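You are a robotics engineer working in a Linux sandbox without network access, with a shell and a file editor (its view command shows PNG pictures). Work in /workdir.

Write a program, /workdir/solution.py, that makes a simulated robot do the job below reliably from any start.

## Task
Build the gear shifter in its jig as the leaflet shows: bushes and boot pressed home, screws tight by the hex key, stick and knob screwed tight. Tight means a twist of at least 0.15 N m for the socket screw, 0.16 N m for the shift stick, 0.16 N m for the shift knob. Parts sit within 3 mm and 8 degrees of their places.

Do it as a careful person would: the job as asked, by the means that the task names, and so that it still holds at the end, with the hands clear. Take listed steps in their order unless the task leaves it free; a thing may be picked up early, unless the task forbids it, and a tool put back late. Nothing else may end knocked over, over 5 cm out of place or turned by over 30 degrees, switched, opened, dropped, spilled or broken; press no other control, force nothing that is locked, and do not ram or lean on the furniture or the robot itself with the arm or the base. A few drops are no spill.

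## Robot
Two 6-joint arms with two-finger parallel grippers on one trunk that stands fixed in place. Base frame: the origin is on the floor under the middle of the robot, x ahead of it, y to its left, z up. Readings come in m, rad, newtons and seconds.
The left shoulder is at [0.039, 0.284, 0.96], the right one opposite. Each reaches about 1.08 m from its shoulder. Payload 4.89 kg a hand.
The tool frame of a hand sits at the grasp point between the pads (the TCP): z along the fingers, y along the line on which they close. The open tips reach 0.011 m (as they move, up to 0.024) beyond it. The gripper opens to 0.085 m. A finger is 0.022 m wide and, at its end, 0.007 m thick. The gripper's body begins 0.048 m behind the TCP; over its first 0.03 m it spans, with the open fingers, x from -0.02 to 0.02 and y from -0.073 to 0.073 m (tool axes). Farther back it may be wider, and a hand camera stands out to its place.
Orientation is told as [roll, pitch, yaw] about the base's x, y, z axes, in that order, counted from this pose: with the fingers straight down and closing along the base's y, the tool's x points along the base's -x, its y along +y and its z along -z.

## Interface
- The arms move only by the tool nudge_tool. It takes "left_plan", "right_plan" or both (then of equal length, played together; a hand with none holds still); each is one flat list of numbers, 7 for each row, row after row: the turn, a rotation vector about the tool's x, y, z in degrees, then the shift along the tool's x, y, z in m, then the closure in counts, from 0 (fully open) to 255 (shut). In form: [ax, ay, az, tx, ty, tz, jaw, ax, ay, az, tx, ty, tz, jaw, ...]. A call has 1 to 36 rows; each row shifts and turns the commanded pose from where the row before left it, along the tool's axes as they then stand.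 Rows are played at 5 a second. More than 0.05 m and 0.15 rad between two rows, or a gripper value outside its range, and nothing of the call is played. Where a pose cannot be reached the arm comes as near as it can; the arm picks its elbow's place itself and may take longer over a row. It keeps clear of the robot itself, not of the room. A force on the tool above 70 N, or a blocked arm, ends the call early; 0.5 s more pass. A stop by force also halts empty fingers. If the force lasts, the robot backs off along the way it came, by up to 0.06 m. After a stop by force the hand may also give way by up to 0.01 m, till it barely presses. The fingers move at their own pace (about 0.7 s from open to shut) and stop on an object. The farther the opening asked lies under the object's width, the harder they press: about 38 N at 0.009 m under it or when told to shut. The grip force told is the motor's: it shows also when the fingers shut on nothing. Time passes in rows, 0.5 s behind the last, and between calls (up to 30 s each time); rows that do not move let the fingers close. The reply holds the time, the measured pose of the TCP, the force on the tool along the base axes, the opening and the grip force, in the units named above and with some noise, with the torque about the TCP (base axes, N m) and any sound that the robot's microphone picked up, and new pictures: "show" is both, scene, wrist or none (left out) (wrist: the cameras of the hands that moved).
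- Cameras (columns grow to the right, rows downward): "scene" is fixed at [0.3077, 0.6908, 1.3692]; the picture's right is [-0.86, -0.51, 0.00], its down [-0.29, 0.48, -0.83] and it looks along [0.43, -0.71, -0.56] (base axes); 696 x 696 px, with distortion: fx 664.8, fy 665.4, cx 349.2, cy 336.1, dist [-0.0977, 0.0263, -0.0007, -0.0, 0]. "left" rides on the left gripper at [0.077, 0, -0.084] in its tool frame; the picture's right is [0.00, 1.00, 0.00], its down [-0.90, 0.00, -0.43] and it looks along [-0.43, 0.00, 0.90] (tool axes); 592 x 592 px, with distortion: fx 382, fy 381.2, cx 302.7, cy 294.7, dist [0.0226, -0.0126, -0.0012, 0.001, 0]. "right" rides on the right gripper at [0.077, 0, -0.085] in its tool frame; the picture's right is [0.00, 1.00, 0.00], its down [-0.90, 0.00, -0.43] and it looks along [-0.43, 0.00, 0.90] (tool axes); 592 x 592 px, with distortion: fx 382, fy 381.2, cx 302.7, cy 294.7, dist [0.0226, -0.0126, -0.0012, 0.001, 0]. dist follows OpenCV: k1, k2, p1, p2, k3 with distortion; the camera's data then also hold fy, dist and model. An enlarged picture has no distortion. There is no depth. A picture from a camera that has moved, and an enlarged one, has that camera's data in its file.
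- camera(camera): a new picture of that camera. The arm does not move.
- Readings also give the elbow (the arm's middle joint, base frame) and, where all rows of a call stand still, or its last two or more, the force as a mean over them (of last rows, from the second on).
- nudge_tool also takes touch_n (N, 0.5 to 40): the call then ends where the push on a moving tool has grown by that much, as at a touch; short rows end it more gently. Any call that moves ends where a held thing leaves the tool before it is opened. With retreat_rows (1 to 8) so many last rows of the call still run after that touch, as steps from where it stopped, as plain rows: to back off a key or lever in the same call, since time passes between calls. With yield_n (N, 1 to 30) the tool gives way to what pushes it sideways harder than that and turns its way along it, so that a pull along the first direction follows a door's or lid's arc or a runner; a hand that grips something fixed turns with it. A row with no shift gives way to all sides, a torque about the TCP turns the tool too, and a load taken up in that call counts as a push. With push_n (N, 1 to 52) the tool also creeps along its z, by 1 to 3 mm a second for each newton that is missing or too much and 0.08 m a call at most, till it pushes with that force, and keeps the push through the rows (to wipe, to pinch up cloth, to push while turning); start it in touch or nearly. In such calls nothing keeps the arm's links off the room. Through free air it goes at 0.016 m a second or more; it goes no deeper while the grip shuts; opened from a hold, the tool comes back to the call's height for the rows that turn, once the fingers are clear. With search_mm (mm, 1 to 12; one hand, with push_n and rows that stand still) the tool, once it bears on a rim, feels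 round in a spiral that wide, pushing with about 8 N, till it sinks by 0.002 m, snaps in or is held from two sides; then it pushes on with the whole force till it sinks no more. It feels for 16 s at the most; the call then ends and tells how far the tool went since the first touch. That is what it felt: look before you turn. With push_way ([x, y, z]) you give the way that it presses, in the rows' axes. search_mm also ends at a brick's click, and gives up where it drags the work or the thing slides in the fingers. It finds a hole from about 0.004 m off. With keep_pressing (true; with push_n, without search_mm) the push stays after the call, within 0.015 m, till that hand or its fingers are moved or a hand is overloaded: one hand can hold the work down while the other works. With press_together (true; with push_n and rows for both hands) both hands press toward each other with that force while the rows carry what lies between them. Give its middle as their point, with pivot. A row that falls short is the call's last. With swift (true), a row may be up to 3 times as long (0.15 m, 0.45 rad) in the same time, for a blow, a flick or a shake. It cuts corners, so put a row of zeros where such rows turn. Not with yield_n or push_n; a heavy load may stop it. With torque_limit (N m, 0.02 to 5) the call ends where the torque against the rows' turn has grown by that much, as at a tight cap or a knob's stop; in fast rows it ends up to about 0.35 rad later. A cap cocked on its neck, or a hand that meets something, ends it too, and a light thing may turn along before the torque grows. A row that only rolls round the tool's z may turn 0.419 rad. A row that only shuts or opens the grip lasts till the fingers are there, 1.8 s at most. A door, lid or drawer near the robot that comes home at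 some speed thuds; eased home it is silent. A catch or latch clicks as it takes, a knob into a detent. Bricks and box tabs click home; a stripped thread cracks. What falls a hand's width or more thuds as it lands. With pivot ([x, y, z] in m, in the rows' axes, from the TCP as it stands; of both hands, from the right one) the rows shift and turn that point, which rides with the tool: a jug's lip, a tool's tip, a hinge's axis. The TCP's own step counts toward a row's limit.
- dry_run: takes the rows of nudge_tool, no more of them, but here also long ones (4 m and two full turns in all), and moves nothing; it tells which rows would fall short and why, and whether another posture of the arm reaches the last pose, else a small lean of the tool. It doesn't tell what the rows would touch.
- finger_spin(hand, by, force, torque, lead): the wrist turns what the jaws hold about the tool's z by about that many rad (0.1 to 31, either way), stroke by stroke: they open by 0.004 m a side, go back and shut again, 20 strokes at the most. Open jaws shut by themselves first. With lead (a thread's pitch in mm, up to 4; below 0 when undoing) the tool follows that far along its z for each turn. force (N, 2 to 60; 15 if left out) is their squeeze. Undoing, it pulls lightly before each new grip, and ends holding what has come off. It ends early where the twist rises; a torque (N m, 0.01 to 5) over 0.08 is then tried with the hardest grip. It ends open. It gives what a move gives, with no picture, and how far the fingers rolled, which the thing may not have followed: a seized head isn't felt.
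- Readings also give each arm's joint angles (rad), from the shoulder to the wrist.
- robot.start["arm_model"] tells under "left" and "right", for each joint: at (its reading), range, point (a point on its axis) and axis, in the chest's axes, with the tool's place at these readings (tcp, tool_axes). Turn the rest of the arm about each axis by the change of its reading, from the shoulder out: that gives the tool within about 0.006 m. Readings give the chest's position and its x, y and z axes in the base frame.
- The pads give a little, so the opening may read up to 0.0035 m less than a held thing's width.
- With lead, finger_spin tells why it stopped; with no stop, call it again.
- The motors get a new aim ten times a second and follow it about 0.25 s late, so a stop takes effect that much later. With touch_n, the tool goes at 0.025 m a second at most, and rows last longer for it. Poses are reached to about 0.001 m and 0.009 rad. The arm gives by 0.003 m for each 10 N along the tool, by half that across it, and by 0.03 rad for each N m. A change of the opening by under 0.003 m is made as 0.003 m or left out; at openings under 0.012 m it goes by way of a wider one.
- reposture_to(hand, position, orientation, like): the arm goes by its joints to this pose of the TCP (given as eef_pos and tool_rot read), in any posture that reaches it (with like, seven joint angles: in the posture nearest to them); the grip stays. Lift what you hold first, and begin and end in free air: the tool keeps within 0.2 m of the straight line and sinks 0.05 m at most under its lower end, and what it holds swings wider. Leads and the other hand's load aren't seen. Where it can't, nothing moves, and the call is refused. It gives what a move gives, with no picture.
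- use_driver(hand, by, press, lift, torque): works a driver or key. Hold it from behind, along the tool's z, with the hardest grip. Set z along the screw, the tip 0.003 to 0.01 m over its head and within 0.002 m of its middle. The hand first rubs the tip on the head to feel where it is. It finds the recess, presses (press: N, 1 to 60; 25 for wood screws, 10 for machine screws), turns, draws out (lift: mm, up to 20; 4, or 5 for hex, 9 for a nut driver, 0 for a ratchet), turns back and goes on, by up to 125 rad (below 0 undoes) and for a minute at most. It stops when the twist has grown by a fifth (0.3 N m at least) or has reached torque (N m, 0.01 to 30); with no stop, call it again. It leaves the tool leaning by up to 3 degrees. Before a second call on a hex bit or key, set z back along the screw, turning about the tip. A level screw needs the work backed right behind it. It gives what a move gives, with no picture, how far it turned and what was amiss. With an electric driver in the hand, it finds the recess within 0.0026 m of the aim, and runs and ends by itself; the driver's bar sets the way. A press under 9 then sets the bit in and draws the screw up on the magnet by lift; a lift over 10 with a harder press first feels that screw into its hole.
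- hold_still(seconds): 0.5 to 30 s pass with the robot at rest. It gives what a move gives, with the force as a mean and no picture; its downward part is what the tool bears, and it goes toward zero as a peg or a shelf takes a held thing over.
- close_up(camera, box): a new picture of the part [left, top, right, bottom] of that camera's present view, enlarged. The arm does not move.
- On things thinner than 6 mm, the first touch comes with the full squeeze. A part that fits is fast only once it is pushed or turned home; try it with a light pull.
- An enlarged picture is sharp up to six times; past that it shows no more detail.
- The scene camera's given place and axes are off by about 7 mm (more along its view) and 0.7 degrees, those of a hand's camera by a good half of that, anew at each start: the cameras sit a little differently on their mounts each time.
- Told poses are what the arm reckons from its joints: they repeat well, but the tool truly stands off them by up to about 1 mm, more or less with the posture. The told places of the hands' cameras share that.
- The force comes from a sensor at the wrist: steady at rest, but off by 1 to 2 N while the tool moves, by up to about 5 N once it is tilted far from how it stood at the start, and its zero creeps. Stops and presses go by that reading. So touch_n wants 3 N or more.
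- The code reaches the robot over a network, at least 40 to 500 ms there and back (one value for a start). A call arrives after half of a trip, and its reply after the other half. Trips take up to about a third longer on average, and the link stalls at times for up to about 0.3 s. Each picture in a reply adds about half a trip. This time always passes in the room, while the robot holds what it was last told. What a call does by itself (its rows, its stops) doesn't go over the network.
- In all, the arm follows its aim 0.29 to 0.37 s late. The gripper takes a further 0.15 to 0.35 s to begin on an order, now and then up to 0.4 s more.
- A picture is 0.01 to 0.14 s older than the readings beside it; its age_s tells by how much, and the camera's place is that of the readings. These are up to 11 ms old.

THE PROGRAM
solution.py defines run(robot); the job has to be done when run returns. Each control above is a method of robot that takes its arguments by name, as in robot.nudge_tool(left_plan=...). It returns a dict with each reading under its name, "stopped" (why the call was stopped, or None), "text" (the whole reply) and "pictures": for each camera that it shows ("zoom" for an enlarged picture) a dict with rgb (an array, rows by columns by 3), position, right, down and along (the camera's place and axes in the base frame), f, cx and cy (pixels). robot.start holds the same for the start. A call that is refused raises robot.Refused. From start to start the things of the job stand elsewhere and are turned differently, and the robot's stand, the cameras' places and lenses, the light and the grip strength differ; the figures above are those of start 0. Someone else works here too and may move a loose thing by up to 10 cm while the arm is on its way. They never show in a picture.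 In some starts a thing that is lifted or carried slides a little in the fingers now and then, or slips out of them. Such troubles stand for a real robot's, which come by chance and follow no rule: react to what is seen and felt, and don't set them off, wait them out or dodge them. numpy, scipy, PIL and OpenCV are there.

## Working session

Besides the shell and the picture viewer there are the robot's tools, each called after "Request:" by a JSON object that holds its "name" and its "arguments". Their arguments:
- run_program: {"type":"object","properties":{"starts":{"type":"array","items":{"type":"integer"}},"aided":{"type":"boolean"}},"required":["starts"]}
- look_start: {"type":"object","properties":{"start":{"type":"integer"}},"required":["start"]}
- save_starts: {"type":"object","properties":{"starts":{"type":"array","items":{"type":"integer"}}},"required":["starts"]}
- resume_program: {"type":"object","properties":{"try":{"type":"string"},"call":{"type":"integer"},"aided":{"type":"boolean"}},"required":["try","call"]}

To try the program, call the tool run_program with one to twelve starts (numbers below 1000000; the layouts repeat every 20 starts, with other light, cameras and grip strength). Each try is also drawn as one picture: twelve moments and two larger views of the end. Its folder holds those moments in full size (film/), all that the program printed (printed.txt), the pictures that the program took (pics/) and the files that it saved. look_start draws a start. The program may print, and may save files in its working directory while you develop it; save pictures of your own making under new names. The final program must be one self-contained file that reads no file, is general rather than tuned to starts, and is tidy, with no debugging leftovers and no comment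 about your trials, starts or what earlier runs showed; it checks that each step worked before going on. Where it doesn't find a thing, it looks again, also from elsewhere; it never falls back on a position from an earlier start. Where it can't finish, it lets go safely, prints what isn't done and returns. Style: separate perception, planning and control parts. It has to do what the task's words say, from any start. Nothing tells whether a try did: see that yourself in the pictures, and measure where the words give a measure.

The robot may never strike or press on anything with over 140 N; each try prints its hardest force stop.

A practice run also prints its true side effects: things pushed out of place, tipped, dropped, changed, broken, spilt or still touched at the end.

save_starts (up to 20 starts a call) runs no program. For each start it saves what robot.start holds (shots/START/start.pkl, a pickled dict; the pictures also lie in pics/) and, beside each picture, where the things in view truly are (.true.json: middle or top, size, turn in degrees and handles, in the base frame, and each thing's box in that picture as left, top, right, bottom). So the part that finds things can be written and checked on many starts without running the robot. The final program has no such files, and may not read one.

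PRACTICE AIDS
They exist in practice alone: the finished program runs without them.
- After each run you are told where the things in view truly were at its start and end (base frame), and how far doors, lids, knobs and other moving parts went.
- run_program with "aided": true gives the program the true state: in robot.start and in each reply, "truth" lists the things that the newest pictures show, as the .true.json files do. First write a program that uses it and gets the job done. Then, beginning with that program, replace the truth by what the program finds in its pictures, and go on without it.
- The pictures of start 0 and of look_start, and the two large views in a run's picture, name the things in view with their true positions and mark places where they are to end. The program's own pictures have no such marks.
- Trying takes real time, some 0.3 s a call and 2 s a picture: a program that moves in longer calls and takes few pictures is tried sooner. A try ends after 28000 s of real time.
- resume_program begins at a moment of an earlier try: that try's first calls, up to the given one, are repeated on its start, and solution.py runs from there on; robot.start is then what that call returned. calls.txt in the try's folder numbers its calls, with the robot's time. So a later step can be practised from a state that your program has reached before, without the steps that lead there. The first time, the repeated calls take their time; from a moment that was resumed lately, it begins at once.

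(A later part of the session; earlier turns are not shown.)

```bash
cd /workdir && cat src/10_geometry.py && cat dev.py && cat ed.py && cat lg.sh && cat solution.py && cat t32.py
```

```text
"""Builds the gear shifter in its jig, step by step as the leaflet shows.

The file has five parts: geometry, the shapes of the things, perception, planning, control,
and at the end the job that ties them together. Lengths are in m, except in the tables of
shapes, which are in mm. A pose is a 4 x 4 matrix; a thing's origin is the middle of its foot.
"""
import copy
import functools
import itertools
from typing import NamedTuple

import cv2
import numpy as np
from scipy.optimize import least_squares
from scipy.spatial import ConvexHull
from scipy.spatial.transform import Rotation

cv2.setNumThreads(1)

# ======================================================================================
# Geometry
# ======================================================================================

MM = 0.001
DEG = np.pi / 180
UP = np.array([0.0, 0.0, 1.0])
FINGERS_DOWN = np.diag([-1.0, 1.0, -1.0])


class Trouble(Exception):
    """A step that could not be done."""


def make_pose(place=(0, 0, 0), axes=None):
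    pose = np.eye(4)
    pose[:3, 3] = place
    if axes is not None:
        pose[:3, :3] = axes
    return pose


def turn(vector):
    return Rotation.from_rotvec(vector).as_matrix()


def turn_vector(axes):
    return Rotation.from_matrix(axes).as_rotvec()


def upright(place, yaw=0.0):
    c, s = np.cos(yaw), np.sin(yaw)
    return make_pose(place, [[c, -s, 0], [s, c, 0], [0, 0, 1]])


def inverse(pose):
    return make_pose(-pose[:3, :3].T @ pose[:3, 3], pose[:3, :3].T)


def apply(pose, points):
    return np.asarray(points) @ pose[:3, :3].T + pose[:3, 3]


def shifted(pose, shift):
    return make_pose(pose[:3, 3] + shift, pose[:3, :3])


def turned_about(pose, point, vector):
    axes = turn(vector)
    return make_pose(point + axes @ (pose[:3, 3] - point), axes @ pose[:3, :3])


def unit(vector):
    return vector / np.maximum(np.linalg.norm(vector, axis=-1, keepdims=True), 1e-12)


def wrap(angle, period=2 * np.pi):
    return (angle + period / 2) % period - period / 2


def yaw_of(pose):
    return np.arctan2(pose[1, 0], pose[0, 0])


def tilt_of(pose):
    return np.arccos(np.clip(pose[2, 2], -1, 1))


def tool_pose(place, angles):
    """The pose for a TCP place and the robot's roll, pitch and yaw."""
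    return make_pose(place, Rotation.from_euler("xyz", angles).as_matrix() @ FINGERS_DOWN)


def tool_angles(pose):
    return Rotation.from_matrix(pose[:3, :3] @ FINGERS_DOWN).as_euler("xyz")


"""dev harness: logs calls and fits"""
import resource, sys, time, pickle, os, traceback
import numpy as np, cv2
from PIL import Image
import core as C
from dv import draw, fmt
np.set_printoptions(precision=2,suppress=True,linewidth=200)
class Rec:
    def __init__(s,robot,n0=0): s.r=robot; s.start=robot.start; s.Refused=robot.Refused; s.n=n0; s.t=0; s.truth=None; s.last=None
    def __getattr__(s,name):
        def f(**kw):
            r=getattr(s.r,name)(**kw); s.n+=1; s.last=r
            s.t=r.get('time_s',s.t)
            if r.get('truth'): s.truth=r['truth']
            side='left' if ('left_plan' in kw or kw.get('hand')=='left') else 'right'
            if name in('camera','close_up'): print('  #%d %s %s'%(s.n,name,kw.get('camera')))
            else:
                plan=kw.get(side+'_plan'); o={k:v for k,v in kw.items() if not k.endswith('_plan')}
                d=''
                if plan is not None:
                    p=np.reshape(plan,(-1,7)); d='%dr j%d'%(len(p),p[-1,6])
                txt=r.get('text','')
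                extra=' | '.join(l for l in txt.split('\n') if not any(l.startswith(k) for k in('left_','right_','time_s','chest','left joints','right joints')) and l.strip())
                print('  #%d t%.1f %s %s %s -> %s %s F%s T%s o%.1f g%.0f %s'%(s.n,s.t,side[0].upper(),d or name,o or '',(np.array(r[side+'_eef_pos'])*1000).round(1),np.degrees(r[side+'_tool_rot']).round(1),np.round(r[side+'_contact_force'],1),np.round(r[side+'_wrist_torque'],2),r[side+'_opening']*1000,r[side+'_grip_force'],extra[:400]))
            return r
        return f
REC=[None]
def start(robot,overlays=True,n0=0):
    sys.stdout=open('log.txt','w',buffering=1)
    r=Rec(robot,n0); REC[0]=r
    orig=C.refine
    def refine(views,thing,*a,**k):
        before=thing.pose
        s=orig(views,thing,*a,**k)
        print('    fit %s %.2f %s moved %s'%(thing.kind,s,fmt(thing.pose),((C.apply(thing.pose,thing.shape.middle)-C.apply(before,thing.shape.middle))*1000).round(2)))
        if overlays:
            os.makedirs('ov',exist_ok=True)
            others=k.get('others',a[1] if len(a)>1 else ())
            v=views[-1]
            if not hasattr(v,'img'): v.img=v.rgb.copy(); v.n=r.n; v.k=len(os.listdir('ov'))
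            draw(v,[thing],others,img=v.img,col=(255,0,255) if thing.kind=='jig' else (0,255,0))
            Image.fromarray(v.img).save('ov/%04d_%03d.jpg'%(v.n,v.k),quality=92)
        return s
    C.refine=refine
    for name in ('plan_transfer','plan_key_grasp'):
        def wrapped(thing,*a,_f=getattr(C,name),**k):
            p=_f(thing,*a,**k)
            print('    plan',thing.kind,p and '%s %.1f w%.0f gap%.1f %s'%(p.side,p.cost,p.grip.width,p.gap,np.degrees(C.tool_angles(p.pick)).round()))
            return p
        setattr(C,name,wrapped)
    def spy(owner,name,tell):
        f=getattr(owner,name)
        def g(*a,**k):
            out=f(*a,**k); print('  >',name,tell(out,*a,**k)); return out
        setattr(owner,name,g)
    spy(C,'fit_height',lambda o,v,t,*a:'%s %.1f score %.2f'%(t.kind,o[0]*1000,o[1]))
    spy(C,'fit_resting',lambda o,v,t,*a:'%s %.2f mid %s tilt %.0f'%(t.kind,o,(t.middle*1000).round(1),C.tilt_of(t.pose)/C.DEG))
    spy(C,'detect',lambda o,v,k,kn,fallen=False:'%s %s %s'%(k,fallen,['%.2f %s %.0f'%(s,(t.middle*1000).round(),C.tilt_of(t.pose)/C.DEG) for s,t in o[:4]]))
    spy(C.Builder,'set_key',lambda o,s,arm,t,y:'depth %.1f lean %.1f'%(o*1000,np.degrees(C.tool_angles(arm.pose)[1])))
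    spy(C.Builder,'lower',lambda o,s,arm,g:'%s %.1f'%(arm.load.kind,o*1000))
    spy(C.Builder,'work_in',lambda o,s,arm,g:'%s %.1f'%(arm.load.kind,o*1000))
    spy(C.Builder,'press',lambda o,s,t,f:'%s %.1f snaps %d'%(t.kind,o*1000,s.snaps()))
    spy(C.Thread,'run_down',lambda o,s,t,seat,a:'%s turned %.0f left %.1f'%(t.kind,a/C.DEG,o*1000))
    spy(C.Arm,'strain',lambda o,*a:'%.2f'%o)
    persist=C.Builder.persist
    def logged(job,task):
        def once():
            try: return task()
            except C.Trouble:
                print(''.join(traceback.format_exc().splitlines(True)[-7:])); raise
        persist(job,once)
        save(job,'s%02d'%(21-len(job.undone)),what=job.undone[0])
    C.Builder.persist=logged
    return r
def save(job,name,**extra):
    robot=job.arms['left'].robot
    for a in job.arms.values(): a.robot=None
    pickle.dump((job,robot.n,extra),open(name+'.pkl','wb'))
    for a in job.arms.values(): a.robot=robot
    print('== saved',name,extra,'at call',robot.n,'t %.0f cpu %.0f rss %d clock %s'%(robot.t,time.process_time(),resource.getrusage(0).ru_maxrss//1024,time.strftime('%H:%M')))
def load(path,robot):
    job,n,extra=pickle.load(open(path,'rb'))
    robot.n=n
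    for a in job.arms.values():
        a.__dict__.setdefault('tare',0.0); a.__dict__.setdefault('snaps',0)
        if not hasattr(a,'optics'): a.optics=C.Optics(); a.optics.correction=a.correction
        a.robot=robot; a.note(robot.start)
        if a.grip: a.grip=C.Grip(*a.grip)
    for t in job.bench.obstacles(): t.shape=C.SHAPES[t.kind]
    job.__dict__.setdefault('tight',[]); job.__dict__.setdefault('undone',['x']); job.bench.__dict__.setdefault('missing',[]); job.eyes.__dict__.setdefault('overviews',1)
    return job
def sub(path, old, new):
    path='src/'+path; s=open(path).read(); assert s.count(old)==1, (s.count(old), old[:70]); open(path,'w').write(s.replace(old,new))
def span(path, start, end, new):
    path='src/'+path; s=open(path).read(); assert s.count(start)==1, (s.count(start), start); a=s.index(start); b=s.index(end,a+1) if end else len(s)
    open(path,'w').write(s[:a]+new+s[b:])
G,S,P,L,K,J='10_geometry.py','20_shapes.py','30_perception.py','40_planning.py','50_control.py','60_job.py'
#!/bin/sh
# lg.sh run [from-pattern] : compact log
awk -v p="$2" 'p==""||$0~p{f=1} f' runs/$1/log.txt | sed -e 's/joints allow a turn about the tool.s z of: \[[^]]*\]//' -e 's/the force on the tool changed by as much as was asked.*/TOUCH/' -e 's/ (right hand)//;s/ (left hand)//' -e 's/  */ /g' -e 's/\[ /[/g' -e "s/'push_way': \[[^]]*\]/way/" | cut -c1-${W:-230}
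import sys, os; sys.path.insert(0,'/workdir')
import dev, core as C, traceback
def run(robot):
    try:
        C.run(dev.start(robot))
    except Exception:
        traceback.print_exc(file=sys.stdout)
from t12 import *
grip=Grip(13,(45,52.5),(45,46.5,48,50))
for s in map(int,sys.argv[1:]):
    b=layout(s); out=[]; t0=time.time()
    for st in STEPS[:14]:
        th=b.spare(st.kind); th.pose=b.jig.pose@st.seat; b.enter(th,b.jig)
        if st.kind=='screw':
            th.pose=shifted(th.pose,-4.7*MM*UP)
            relief=Relief(b.obstacles(th),th.middle); plans=[]
            for gap in (3.5,):
              for side in SHOULDERS:
                for cost,g in grasps(th.shape,grip):
                    k=plan_stroke(side,th.pose@g,th.middle,grip.skin(gap),relief,HAND_STROKES)
                    plans.append((k.cost+cost,side,k,g))
            c,side,k,g=min(plans,key=lambda p:p[0])
            low=(apply(g,gripper_skin(12))[:,2].min())/MM
            out.append('%s%3d c%.1f lean%3.0f low%.0f'%(side[0],k.angle/DEG,c,np.degrees(tool_angles(k.start)[1]),low))
    print(s,'%.0fs'%(time.time()-t0),b.jig.pose[:2,3].round(2),' | '.join(out),flush=True)
```

```bash
cd /workdir && sed -n 150,365p src/20_shapes.py
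```

```text
    @property
    def rests(self):
        """The poses in which it can rest on a plane; the first is upright."""
        return [self.resting(turn([tilt * DEG, 0, 0])) for tilt in (0, *self.tilts)]

    def outline(self, eye):
        """The fixed edges and the silhouettes as they are from the eye, in the thing's axes."""
        rows = [self.edges]
        for r0, z0, r1, z1 in self.cones:
            cosine = (r0 + (eye[2] - z0) * (r1 - r0) / (z1 - z0)) / max(np.hypot(eye[0], eye[1]), 1e-9)
            share = np.linspace(0.1, 0.9, int(np.clip((z1 - z0) / (self.SPACING * MM), 3, 20)))[:, None]
            for side in (-1, 1) if abs(cosine) < 1 else ():
                angle = np.arctan2(eye[1], eye[0]) + side * np.arccos(cosine)
                out = np.array([np.cos(angle), np.sin(angle), 0])
                way = out * (r1 - r0) + UP * (z1 - z0)
                rows.append(np.hstack([out * r0 + UP * z0 + share * way, 0 * share + unit(way), 0 * share]))
        for radius, middle, core in self.pebbles:
            sight = unit(eye - middle)
            across = unit(np.cross(sight, [1, 0.01, 0.02]))
            out = ring_points(1, 0, 40)[:, :2] @ [across, np.cross(sight, across)]
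            centres = middle + np.sign(out) * core
            sights = eye - centres
            sine = radius / np.linalg.norm(sights, axis=1, keepdims=True)
            sights = unit(sights)
            out = unit(out - sights * (out * sights).sum(1, keepdims=True))
            rim = centres + radius * (out * np.sqrt(1 - sine ** 2) + sights * sine)
            rows.append(np.hstack([rim, np.cross(out, sights), 0 * sine]))
            share = np.linspace(0.05, 0.95, 20)[:, None]
            for start, way in zip(rim, np.roll(rim, -1, axis=0) - rim):
                if np.linalg.norm(way) > 20 * MM:
                    rows.append(np.hstack([start + share * way, 0 * share + unit(way), 0 * share]))
        return np.vstack(rows)


PIN_PLACES = ((-32, 0), (32, 0))
SCREW_PLACES = ((-32, -17), (32, 17), (-32, 17), (32, -17))
BUSH_PLACES = ((-66, 0), (66, 0))
BENCH_HEIGHT = 0.74
JIG_HEIGHT = 41.5 * MM    # from the bench to the top of the base, which is the jig's origin
KEY_HANDLE_HEIGHT = 132 * MM

# What stands in the holder, and where its foot is in the holder's axes.
HOLDER_STOCK = (
    ("pin", (-137.5, 4, -30)), ("pin", (-102.5, 4, -30)), ("bush", (-127.5, -48, -11)), ("bush", (-77.5, -48, -11)),
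    ("screw", (-52.5, 0, -30)), ("screw", (-17.5, 0, -30)), ("screw", (17.5, 0, -30)), ("screw", (52.5, 0, -30)),
    ("ring", (12.5, -48, 8)), ("stick", (-72.5, 60, 0)), ("knob", (-12.5, 58, 0)), ("key", (45.5, 60, -30)),
)
HOLDER_BORES = {"pin": 4.3, "screw": 4.3, "key": 3.9}


def jig_shape():
    shape = Shape("steel blue", 180).slab(122, 66, -42, -34, 8, foot=False)
    shape.solids += [Solid(box_corners((-55, 55), (-50, 50), (-34, -26))),
                     Solid(box_corners((-96, 96), (-22, 22), (-34, -26)))]
    shape.slab(85, 40, -34, -22, 14, chamfer=1, foot=False).slab(42, 28, -22, 0, 7, chamfer=0.8, foot=False)
    shape.six_holes(0, 4.1).hole(18.2, 0).rectangle(6.35, 3.85, -5, 0.5, sunk=5)
    for x, y in BUSH_PLACES:
        shape.hole(9.1, -22, x, y)
    for x, y, z in box_corners((-110, 110), (-54, 54), (-28.5,)):
        shape.circle(2, z, x, y)
    return shape


def lever_shape():
    return tang_shape().pebble(13, 30).lathe((7, 41), (7, 88.2), (6.3, 89), (4.8, 89), (4.8, 99.2), (3, 101), foot=False)


def tang_shape():
    shape = Shape("metal", 180, tilts=(96,)).slab(6, 3.5, 0, 19, 0.3)
    for x, y, _ in box_corners((-6, 6), (-3.5, 3.5), (0,)):
        shape.line((x, y, 1), (x, y, 18))
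    return shape


def holder_shape():
    shape = Shape("wood", 360).slab(120, 82, -34, 0, 8, x=-42.5, y=6).rectangle(6.5, 4, 0, 0.5, x=-130.5, y=60)
    for kind, (x, y, _) in HOLDER_STOCK:
        if kind in HOLDER_BORES:
            shape.circle(HOLDER_BORES[kind], 0, x, y)
    return shape


def leaflet_shape():
    """A sheet that slants back from its foot, which is its y axis."""
    shape = Shape("white", 360)
    shape.solids.append(Solid([(x, y, z) for y in (-212, 212) for x, z in ((-4, 0), (146, 262), (170, 0))]))
    return shape


SHAPES = {
    "jig": jig_shape(),
    "holder": holder_shape(),
    "pin": Shape("metal", tilts=(90,)).lathe((3, 0), (4, 1.3), (4, 44.7), (3, 46)),
    "bush": Shape("yellow", tilts=(68, 180)).lathe((8, 0), (9, 1.5), (9, 11), (13, 11), (13, 20.2), (12.2, 21))
                                            .circle(4, 0).circle(4, 21),
    "cup": Shape("white", tilts=(90, 180)).lathe((18, 0), (18, 15)).circle(7.4, 0).circle(13.85, 15),
    "lever": lever_shape(),
    "tang": tang_shape(),
    "cap": Shape("blue", tilts=(90, 180)).lathe((18, 0), (18, 14.2), (17.2, 15)).circle(13.85, 0).circle(7.5, 15),
    "ring": Shape("brass").lathe((17, 0), (17, 5.3), (16.3, 6)).hole(7.5, 6, chamfer=0.7),
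    "collar": Shape("red", 180, tilts=(90,)).slab(42, 28, 0, 31, 7, chamfer=0.8).six_holes(31, 4.4).hole(18.5, 31),
    "plate": Shape("metal", 180, tilts=(180,)).slab(42, 28, 0, 8, 7, chamfer=0.8).six_holes(8, 4.4).six_holes(0, 4.4, 0)
                                              .lathe((15, 8), (15, 12.8), (13.8, 14)).circle(7.5, 0).circle(10, 14),
    "screw": Shape("black", tilts=(86,)).lathe((3, 0), (3.9, 1), (3.9, 45), (6.5, 45), (6.5, 52.4), (5.9, 53)),
    "boot": Shape("black", tilts=(180,)).lathe((21, 0), (21, 9), (17, 12.5), (18.5, 15), (12.5, 17.5), (14.5, 21), (10.5, 25))
                                        .circle(15, 0).circle(7.6, 25),
    "stick": Shape("black", tilts=(94,)).lathe((13, 0), (13, 20), (9, 28), (9, 72), (4.8, 72), (4.8, 83), (4, 84)),
    "knob": Shape("white").pebble(24, 22),
    "key": Shape("orange", 180, tilts=(88,)).hex_bar(6, 121).pebble(7, 132, core=(35, 2, 4)),
    "bore": Shape("black").lathe((3.9, 0), (3.9, 30)),
    "leaflet": leaflet_shape(),
    "wall": Shape("white").slab(100, 700, 0, 220, 1, x=100),
    "clutter": Shape("white").slab(350, 650, 0, 103, 1),
}

LOOSE_KINDS = ("collar", "cap", "cup", "boot", "plate", "lever")


class Thing:
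    """A thing at a pose. What stands in it or on it (its riders) moves with it."""

    def __init__(self, kind, pose):
        self.kind, self.shape = kind, SHAPES[kind]
        self.local, self.carrier, self.riders = pose, None, []

    @property
    def pose(self):
        return self.local if self.carrier is None else self.carrier.pose @ self.local

    @pose.setter
    def pose(self, pose):
        self.local = pose if self.carrier is None else inverse(self.carrier.pose) @ pose

    @property
    def middle(self):
        return apply(self.pose, self.shape.middle)

    @property
    def top(self):
        return apply(self.pose, self.shape.height * UP)

    def ride_on(self, carrier):
        pose = self.pose
        if self.carrier is not None:
            self.carrier.riders.remove(self)
        self.carrier = carrier
        if carrier is not None:
            carrier.riders.append(self)
        self.pose = pose

    def family(self):
        return [self] + self.riders


def stocked_holder(pose):
    holder = Thing("holder", pose)
    for kind, place in HOLDER_STOCK:
        Thing(kind, pose @ upright(np.array(place) * MM)).ride_on(holder)
    return holder


# The gripper, in its tool frame.
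CAMERA_MOUNT = make_pose((0.077, 0, -0.0843), turn([0, -25.45 * DEG, 0]) @ turn([0, 0, 90 * DEG]))
FULL_OPENING = 85.1 * MM
PAD_HALF_WIDTH = 11 * MM


def fingertip(opening):
    """How far the fingertips reach beyond the TCP; they swing forward as they close."""
    return np.sqrt(57.5 ** 2 - (opening / MM / 2 - 5.6) ** 2) * MM - 33 * MM


@functools.lru_cache(maxsize=64)
def gripper_blocks(opening_mm):
    """The gripper as blocks of eight corners each, in mm; the first four are the fingers."""
    inner, tip = opening_mm / 2, fingertip(opening_mm * MM) / MM

    def prism(half_x, *plan):
        return np.array([(x, y, z) for x in (-half_x, half_x) for y, z in plan], float)

    elbow = -72 - opening_mm / 4
    fingers = [prism(11, (inner, tip - 38), (inner, tip), (inner + 7.5, tip - 38), (inner + 7.5, tip)),
               prism(11, (inner + 7, tip - 40), (inner + 7, tip - 7), (inner + 14.5, tip - 40), (inner + 14.5, tip - 7))]
    links = [prism(14, (inner + 2, tip - 56), (inner + 2, tip - 38), (inner + 33, tip - 62), (inner + 33, tip - 47)),
             prism(13, (52, elbow - 6), (inner + 18, tip - 52), (72, elbow - 4), (inner + 33, tip - 50)),
             prism(20, (7, -86), (inner + 2, tip - 44), (20, -90), (inner + 18, tip - 50))]
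    body = [prism(17, (-42, -90), (-20, -49), (42, -90), (20, -49)),
            box_corners((-36, 36), (-36, 36), (-200, -96)), box_corners((-58, 58), (-58, 58), (-290, -195)),
            box_corners((-56, -30), (-18, 18), (-128, -82)), box_corners((62, 100), (-16, 16), (-122, -82))]
    return [block * (1, side, 1) for block in fingers + links for side in (-1, 1)] + body


@functools.lru_cache(maxsize=64)
def gripper_solids(opening_mm):
    """The parts of the gripper that its own camera may have in view."""
    return [Solid(block) for block in gripper_blocks(opening_mm)[:11]]


@functools.lru_cache(maxsize=64)
def gripper_skin(opening_mm):
    """Points all over the gripper, the closer together the nearer they are to the tips."""
    points = []
    for number, block in enumerate(gripper_blocks(opening_mm)):
        spacing = 5 if number < 4 else 10 if block[:, 2].max() > -90 else 30
        grid = block.reshape(2, 2, 2, 3)
        skin = np.ones((1, 1, 1), bool)
        for axis in range(3):
            count = int(np.linalg.norm(np.diff(grid, axis=axis), axis=-1).max() / spacing) + 2
            share = np.linspace(0, 1, count).reshape([-1 if a == axis else 1 for a in range(4)])
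            grid = np.take(grid, [0], axis) * (1 - share) + np.take(grid, [1], axis) * share
            skin = skin & (share[..., 0] > 0) & (share[..., 0] < 1)
        points.append(grid[~skin])
    return np.vstack(points) * MM
```

```bash
cd /workdir && W=260 ./lg.sh 020_start33 | grep -n "saved" ; W=250 ./lg.sh 020_start33 "saved s18" | head -70
```

```text
67:== saved s01 {'what': 'finding the parts'} at call 38 t 122 cpu 27 rss 298 clock 10:40
109:== saved s02 {'what': 'laying out the parts'} at call 56 t 185 cpu 43 rss 298 clock 10:42
134:== saved s03 {'what': 'fitting the pin'} at call 70 t 230 cpu 46 rss 298 clock 10:42
158:== saved s04 {'what': 'fitting the pin'} at call 83 t 259 cpu 48 rss 298 clock 10:43
189:== saved s05 {'what': 'fitting the bush'} at call 102 t 305 cpu 50 rss 298 clock 10:44
220:== saved s06 {'what': 'fitting the bush'} at call 121 t 350 cpu 52 rss 298 clock 10:45
243:== saved s07 {'what': 'fitting the cup'} at call 135 t 387 cpu 54 rss 298 clock 10:46
274:== saved s08 {'what': 'fitting the lever'} at call 155 t 457 cpu 59 rss 298 clock 10:48
296:== saved s09 {'what': 'fitting the cap'} at call 168 t 492 cpu 61 rss 298 clock 10:50
320:== saved s10 {'what': 'fitting the ring'} at call 182 t 530 cpu 63 rss 298 clock 10:50
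381:== saved s11 {'what': 'fitting the collar'} at call 215 t 628 cpu 69 rss 298 clock 10:53
404:== saved s12 {'what': 'fitting the plate'} at call 228 t 661 cpu 72 rss 298 clock 10:53
428:== saved s13 {'what': 'fitting the screw'} at call 242 t 701 cpu 74 rss 298 clock 10:54
451:== saved s14 {'what': 'fitting the screw'} at call 255 t 734 cpu 76 rss 298 clock 10:55
474:== saved s15 {'what': 'fitting the screw'} at call 268 t 769 cpu 78 rss 298 clock 10:56
497:== saved s16 {'what': 'fitting the screw'} at call 281 t 801 cpu 80 rss 298 clock 10:56
1190:== saved s17 {'what': 'tightening the screws'} at call 743 t 1980 cpu 95 rss 298 clock 11:41
1342:== saved s18 {'what': 'fitting the boot'} at call 832 t 2265 cpu 104 rss 298 clock 11:53
1421:== saved s19 {'what': 'fitting the stick'} at call 890 t 2455 cpu 108 rss 298 clock 12:00
1559:== saved s20 {'what': 'fitting the knob'} at call 987 t 2782 cpu 112 rss 298 clock 12:11
== saved s18 {'what': 'fitting the boot'} at call 832 t 2265 cpu 104 rss 298 clock 11:53
 plan stick right 0.3 w18 gap6.0 [0. -6. 7.]
 plan stick right 0.3 w18 gap6.0 [0. -6. 7.]
 #833 t2271.6 L 23r j204 -> [419.6 459.9 1079.2] [-0.1 0. 0.1] F[-1.1 0.8 0.7] T[-0.15 -0.16 -0.02] o16.0 g0 
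 #834 t2277.4 R 23r j0 -> [934.2 -278.4 898.4] [0.2 -5.8 6.6] F[-0.4 0.3 -0.3] T[-0.03 -0.07 -0.03] o85.2 g0 
 #835 close_up right
 fit holder 0.63 (884.0 -358.1 773.6 | -0.1 0.1 -83.6) moved [-0.04 0.21 -0.17]
 fit stick 0.63 (935.6 -279.4 773.7 | 0.1 -0.0 -83.6) moved [-0. -0. 0.07]
 plan stick right 0.3 w18 gap6.0 [-0. -6. 6.]
 #836 t2280.2 R 4r j165 -> [933.5 -277.7 886.7] [0.2 -5.8 6.6] F[-0.1 0.2 -0.4] T[-0.01 -0.03 -0.01] o30.4 g0 
 #837 t2283.4 R 11r j165 {'touch_n': 8} -> [933.7 -277.7 838.1] [0.2 -5.8 6.6] F[0.1 0. -0.5] T[0.02 0. -0.01] o30.4 g0 
 #838 t2285.4 R 2r j237 -> [933.6 -277.8 838.3] [0.2 -5.8 6.1] F[0.3 -0.5 -0.1] T[0.03 -0.02 0. ] o18.0 g36 
 #839 t2287.6 R 6r j237 -> [933.6 -277.5 874. ] [0.2 -5.8 6.1] F[0. 0. -1.8] T[0.03 -0.02 -0.03] o18.0 g36 
 #840 t2292.8 R 20r j237 -> [827.5 10. 933.2] [-0.2 -5.7 29.5] F[0.1 0.1 -1.6] T[0. -0.02 -0.01] o18.0 g35 
 #841 close_up right
 fit stick 0.59 (829.0 9.2 869.1 | 0.1 -0.5 -60.3) moved [-0.24 0.08 0.72]
 fit stick 0.59 (829.1 9.2 869.1 | 0.1 -0.5 -60.3) moved [-0.61 -0.14 0.38]
 fit jig 0.55 (829.7 8.9 782.3 | 0.0 -0.0 -90.5) moved [0.2 -0.56 0.76]
 #842 t2295.7 R 2r j237 -> [828.6 8.9 930.8] [0.3 -5.6 29.4] F[0.2 0.3 -1.2] T[-0.02 0.01 -0.02] o18.0 g35 
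 #843 t2298.0 R 6r j237 {'touch_n': 8} -> [828.9 9. 920. ] [0.3 -5.6 29.4] F[-0.8 -0.1 4.5] T[-0.07 0.05 -0.03] o18.0 g35 
 > lower stick 0.3
 #844 t2301.5 R 12r j237 {'push_n': 2.4, 'torque_limit': 0.12, way} -> [829. 11.3 919.9] [0.2 -5.9 -60.4] F[0.9 -0.3 0.1] T[0.04 0.02 -0.02] o18.0 g35 
 #845 t2303.2 R 2r j177 -> [829. 11.3 918.6] [0.2 -5.9 -60.3] F[0.1 -0.4 -0.4] T[0.06 0.01 -0.01] o26.8 g0 
 #846 t2305.2 R 5r j177 -> [829.3 11.8 948.8] [0.2 -5.9 -60.3] F[0.3 0.2 -1.3] T[-0.02 0.04 -0.05] o26.8 g0 
 #847 close_up right
 > fit_height stick 0.0 score 0.65
 #848 t2313.1 R 22r j177 -> [419.9 -458.8 1078.2] [0.3 -0.1 0.2] F[0.2 0. -0.7] T[0.02 0.04 -0.03] o26.8 g0 
 #849 t2318.8 L 23r j171 -> [829.7 10.3 976. ] [-0.1 -0.1 69.8] F[-0.9 0.7 0.8] T[-0.13 -0.13 -0.03] o28.0 g0 
 #850 close_up left
 fit jig 0.68 (828.6 9.9 781.9 | 0.1 0.1 -90.3) moved [-1.08 1.06 -0.45]
 #851 t2322.0 L 7r j171 -> [828.6 10.2 950.4] [0. -0.1 69.8] F[-0.9 1.4 1.3] T[-0.24 -0.11 -0.02] o28.0 g0 
 #852 t2324.6 L 8r j171 {'touch_n': 8} -> [829.3 9.6 920.2] [-0.1 -0.1 69.8] F[-0.9 1.5 0.9] T[-0.26 -0.13 -0.03] o28.0 g0 
 #853 t2326.6 L 2r j237 -> [829.3 9.6 920.2] [-0.1 -0.1 70.3] F[-1.1 1.3 1.3] T[-0.24 -0.16 -0.02] o18.0 g36 
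 #854 t2332.6 L 24r j237 {'push_n': 3.8, 'torque_limit': 0.12, way} -> [828.5 10.2 919.2] [0.5 0. -109.8] F[0.3 0.3 4. ] T[-0.24 -0.23 0. ] o18.0 g36 
 #855 t2334.4 L 2r j171 -> [828.5 10.1 918.2] [0.1 0.2 -109.8] F[-1.5 1.2 0.5] T[-0.21 -0.21 -0.02] o27.6 g0 
 > run_down stick turned 180 left 5.3
 #856 t2340.3 L 24r j171 -> [828.6 10.2 919.3] [0. -0.1 70.2] F[-0.2 0.6 0.4] T[-0.13 -0.02 -0.02] o27.6 g0 
 #857 t2342.4 L 2r j237 -> [828.6 10.3 919.4] [-0.1 -0.1 70.1] F[-0.3 0.7 0.3] T[-0.15 -0.05 -0.02] o18.0 g36 
 #858 t2348.2 L 24r j237 {'push_n': 3.8, 'torque_limit': 0.12, way} -> [829.6 9.9 918.7] [0.2 0. -110.1] F[-1.2 0.9 5.2] T[-0.2 -0.15 0.01] o18.0 g36 
 #859 t2350.4 L 2r j171 -> [829.5 10. 918.7] [0.3 0. -110.2] F[-0.9 0.9 0.5] T[-0.17 -0.1 -0.03] o27.6 g0 
 > run_down stick turned 180 left 4.5
 #860 t2356.5 L 25r j171 -> [829.9 10.1 916.9] [0.3 0. 70.3] F[-1.1 1.5 0.4] T[-0.26 -0.16 -0.02] o27.6 g0 
 #861 t2358.3 L 2r j237 -> [829.9 10.1 916.9] [0.2 0. 70.3] F[-1.3 1.5 0.3] T[-0.27 -0.14 -0.04] o18.0 g36 
 #862 t2364.2 L 24r j237 {'push_n': 3.8, 'torque_limit': 0.12, way} -> [828.5 8.8 916.2] [0.4 0.2 -109.9] F[0.4 2.6 4.3] T[-0.16 -0.14 0. ] o18.0 g36 
 #863 t2366.0 L 2r j171 -> [828.3 8.8 914.6] [0.2 -0.2 -109.9] F[-1.2 1.2 1.1] T[-0.21 -0.17 -0.02] o27.6 g0 
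 > run_down stick turned 180 left 3.7
 #864 t2372.1 L 25r j171 -> [828.8 9.8 917.5] [0. -0.1 70.1] F[-1. 1.6 0.7] T[-0.27 -0.14 -0.02] o27.6 g0 
 #865 t2374.1 L 2r j237 -> [828.8 9.8 917.6] [0. -0.1 70. ] F[-0.7 1.9 0.9] T[-0.32 -0.13 -0.02] o18.0 g36 
 #866 t2379.9 L 24r j237 {'push_n': 3.8, 'torque_limit': 0.12, way} -> [829. 10. 916.7] [0.3 0. -110. ] F[-0.5 1.5 4. ] T[-0.24 -0.17 0. ] o18.0 g36 
 #867 t2381.7 L 2r j171 -> [828.9 9.9 915.9] [-0.1 0.2 -110. ] F[-0.7 1.1 0.5] T[-0.2 -0.09 -0.03] o27.6 g0 
 > run_down stick turned 180 left 3.0
 #868 t2387.7 L 25r j171 -> [828.4 9.8 916.3] [-0.1 0. 70.1] F[-0.3 1.4 0.8] T[-0.24 -0.05 -0.03] o27.6 g0 
 #869 t2389.5 L 2r j237 -> [828.5 9.8 916.4] [-0.1 0. 70. ] F[-0.2 1.4 0.6] T[-0.26 -0.07 -0.02] o18.0 g36 
 #870 t2395.4 L 24r j237 {'push_n': 3.8, 'torque_limit': 0.12, way} -> [828.9 9.7 915.8] [0.2 0.1 -109.9] F[0.5 2.5 2.6] T[-0.16 -0.26 0. ] o17.6 g36 
 #871 t2397.3 L 2r j173 -> [828.5 9.5 914.6] [0.2 0.1 -109.8] F[-1.2 1.5 0.9] T[-0.27 -0.17 -0.03] o27.6 g0 
 > run_down stick turned 180 left 2.2
 #872 t2403.2 L 24r j173 -> [828.2 9.8 915.4] [0. 0. 70.2] F[-0.8 1.7 0.8] T[-0.29 -0.12 -0.04] o27.6 g0 
 #873 t2405.0 L 2r j237 -> [828.3 9.7 915.5] [-0.1 0. 70.1] F[-0.5 1.9 0.9] T[-0.35 -0.09 -0.04] o17.6 g36 
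 #874 t2410.8 L 24r j237 {'push_n': 3.8, 'torque_limit': 0.12, way} -> [829.5 9.4 914.7] [0.1 0.2 -109.9] F[-1.2 2.2 3.7] T[-0.28 -0.12 0.01] o17.6 g35 
 #875 t2412.7 L 2r j173 -> [829.5 9.2 913.4] [0. -0.1 -109.9] F[-0.4 1.2 0.7] T[-0.21 -0.05 -0.02] o27.6 g0 
 > run_down stick turned 180 left 1.5
 #876 t2418.7 L 25r j173 -> [829. 8.9 915.5] [0.1 -0.1 69.9] F[-1.2 1.4 1.1] T[-0.23 -0.16 -0.03] o27.6 g0 
 #877 t2420.5 L 2r j237 -> [829. 8.8 915.5] [0.1 -0.1 69.8] F[-1.3 1.7 1.1] T[-0.29 -0.16 -0.02] o17.6 g36 
 #878 t2426.4 L 24r j237 {'push_n': 3.8, 'torque_limit': 0.12, way} -> [828.3 10.5 914.6] [0.6 -0.2 -110.4] F[1.4 2.7 4.2] T[-0.16 -0.28 0. ] o17.6 g36 
 #879 t2428.2 L 2r j173 -> [828.1 10.4 913.4] [0.1 0. -109.9] F[-0.8 2. 1.1] T[-0.31 -0.11 -0.02] o27.6 g0 
 > run_down stick turned 180 left 0.7
 #880 t2434.4 L 25r j173 -> [828.2 9.5 914.9] [-0.2 -0.1 70.1] F[-0.4 1.5 1.2] T[-0.25 -0.06 -0.03] o27.6 g0 
 #881 t2436.7 L 2r j237 -> [828.2 9.5 914.9] [-0.2 -0.1 70.1] F[-0.3 1.7 1.1] T[-0.28 -0.06 -0.02] o17.6 g36 
 #882 t2440.1 L 24r j237 {'push_n': 3.8, 'torque_limit': 0.12, way} -> [827.9 9.9 914.6] [-0.1 -0.1 -7.9] F[-0.9 1.6 1.8] T[-0.33 -0.07 -0.03] o17.6 g36 stopped in row 12: the torque grew by the amount asked; the commanded pose is now the measured on
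 #883 t2442.1 L 4r j237 -> [828.2 10.3 914.7] [-0.1 -0.1 -11.5] F[-0.1 1.2 0.9] T[-0.21 -0.08 0.06] o17.6 g36 
```

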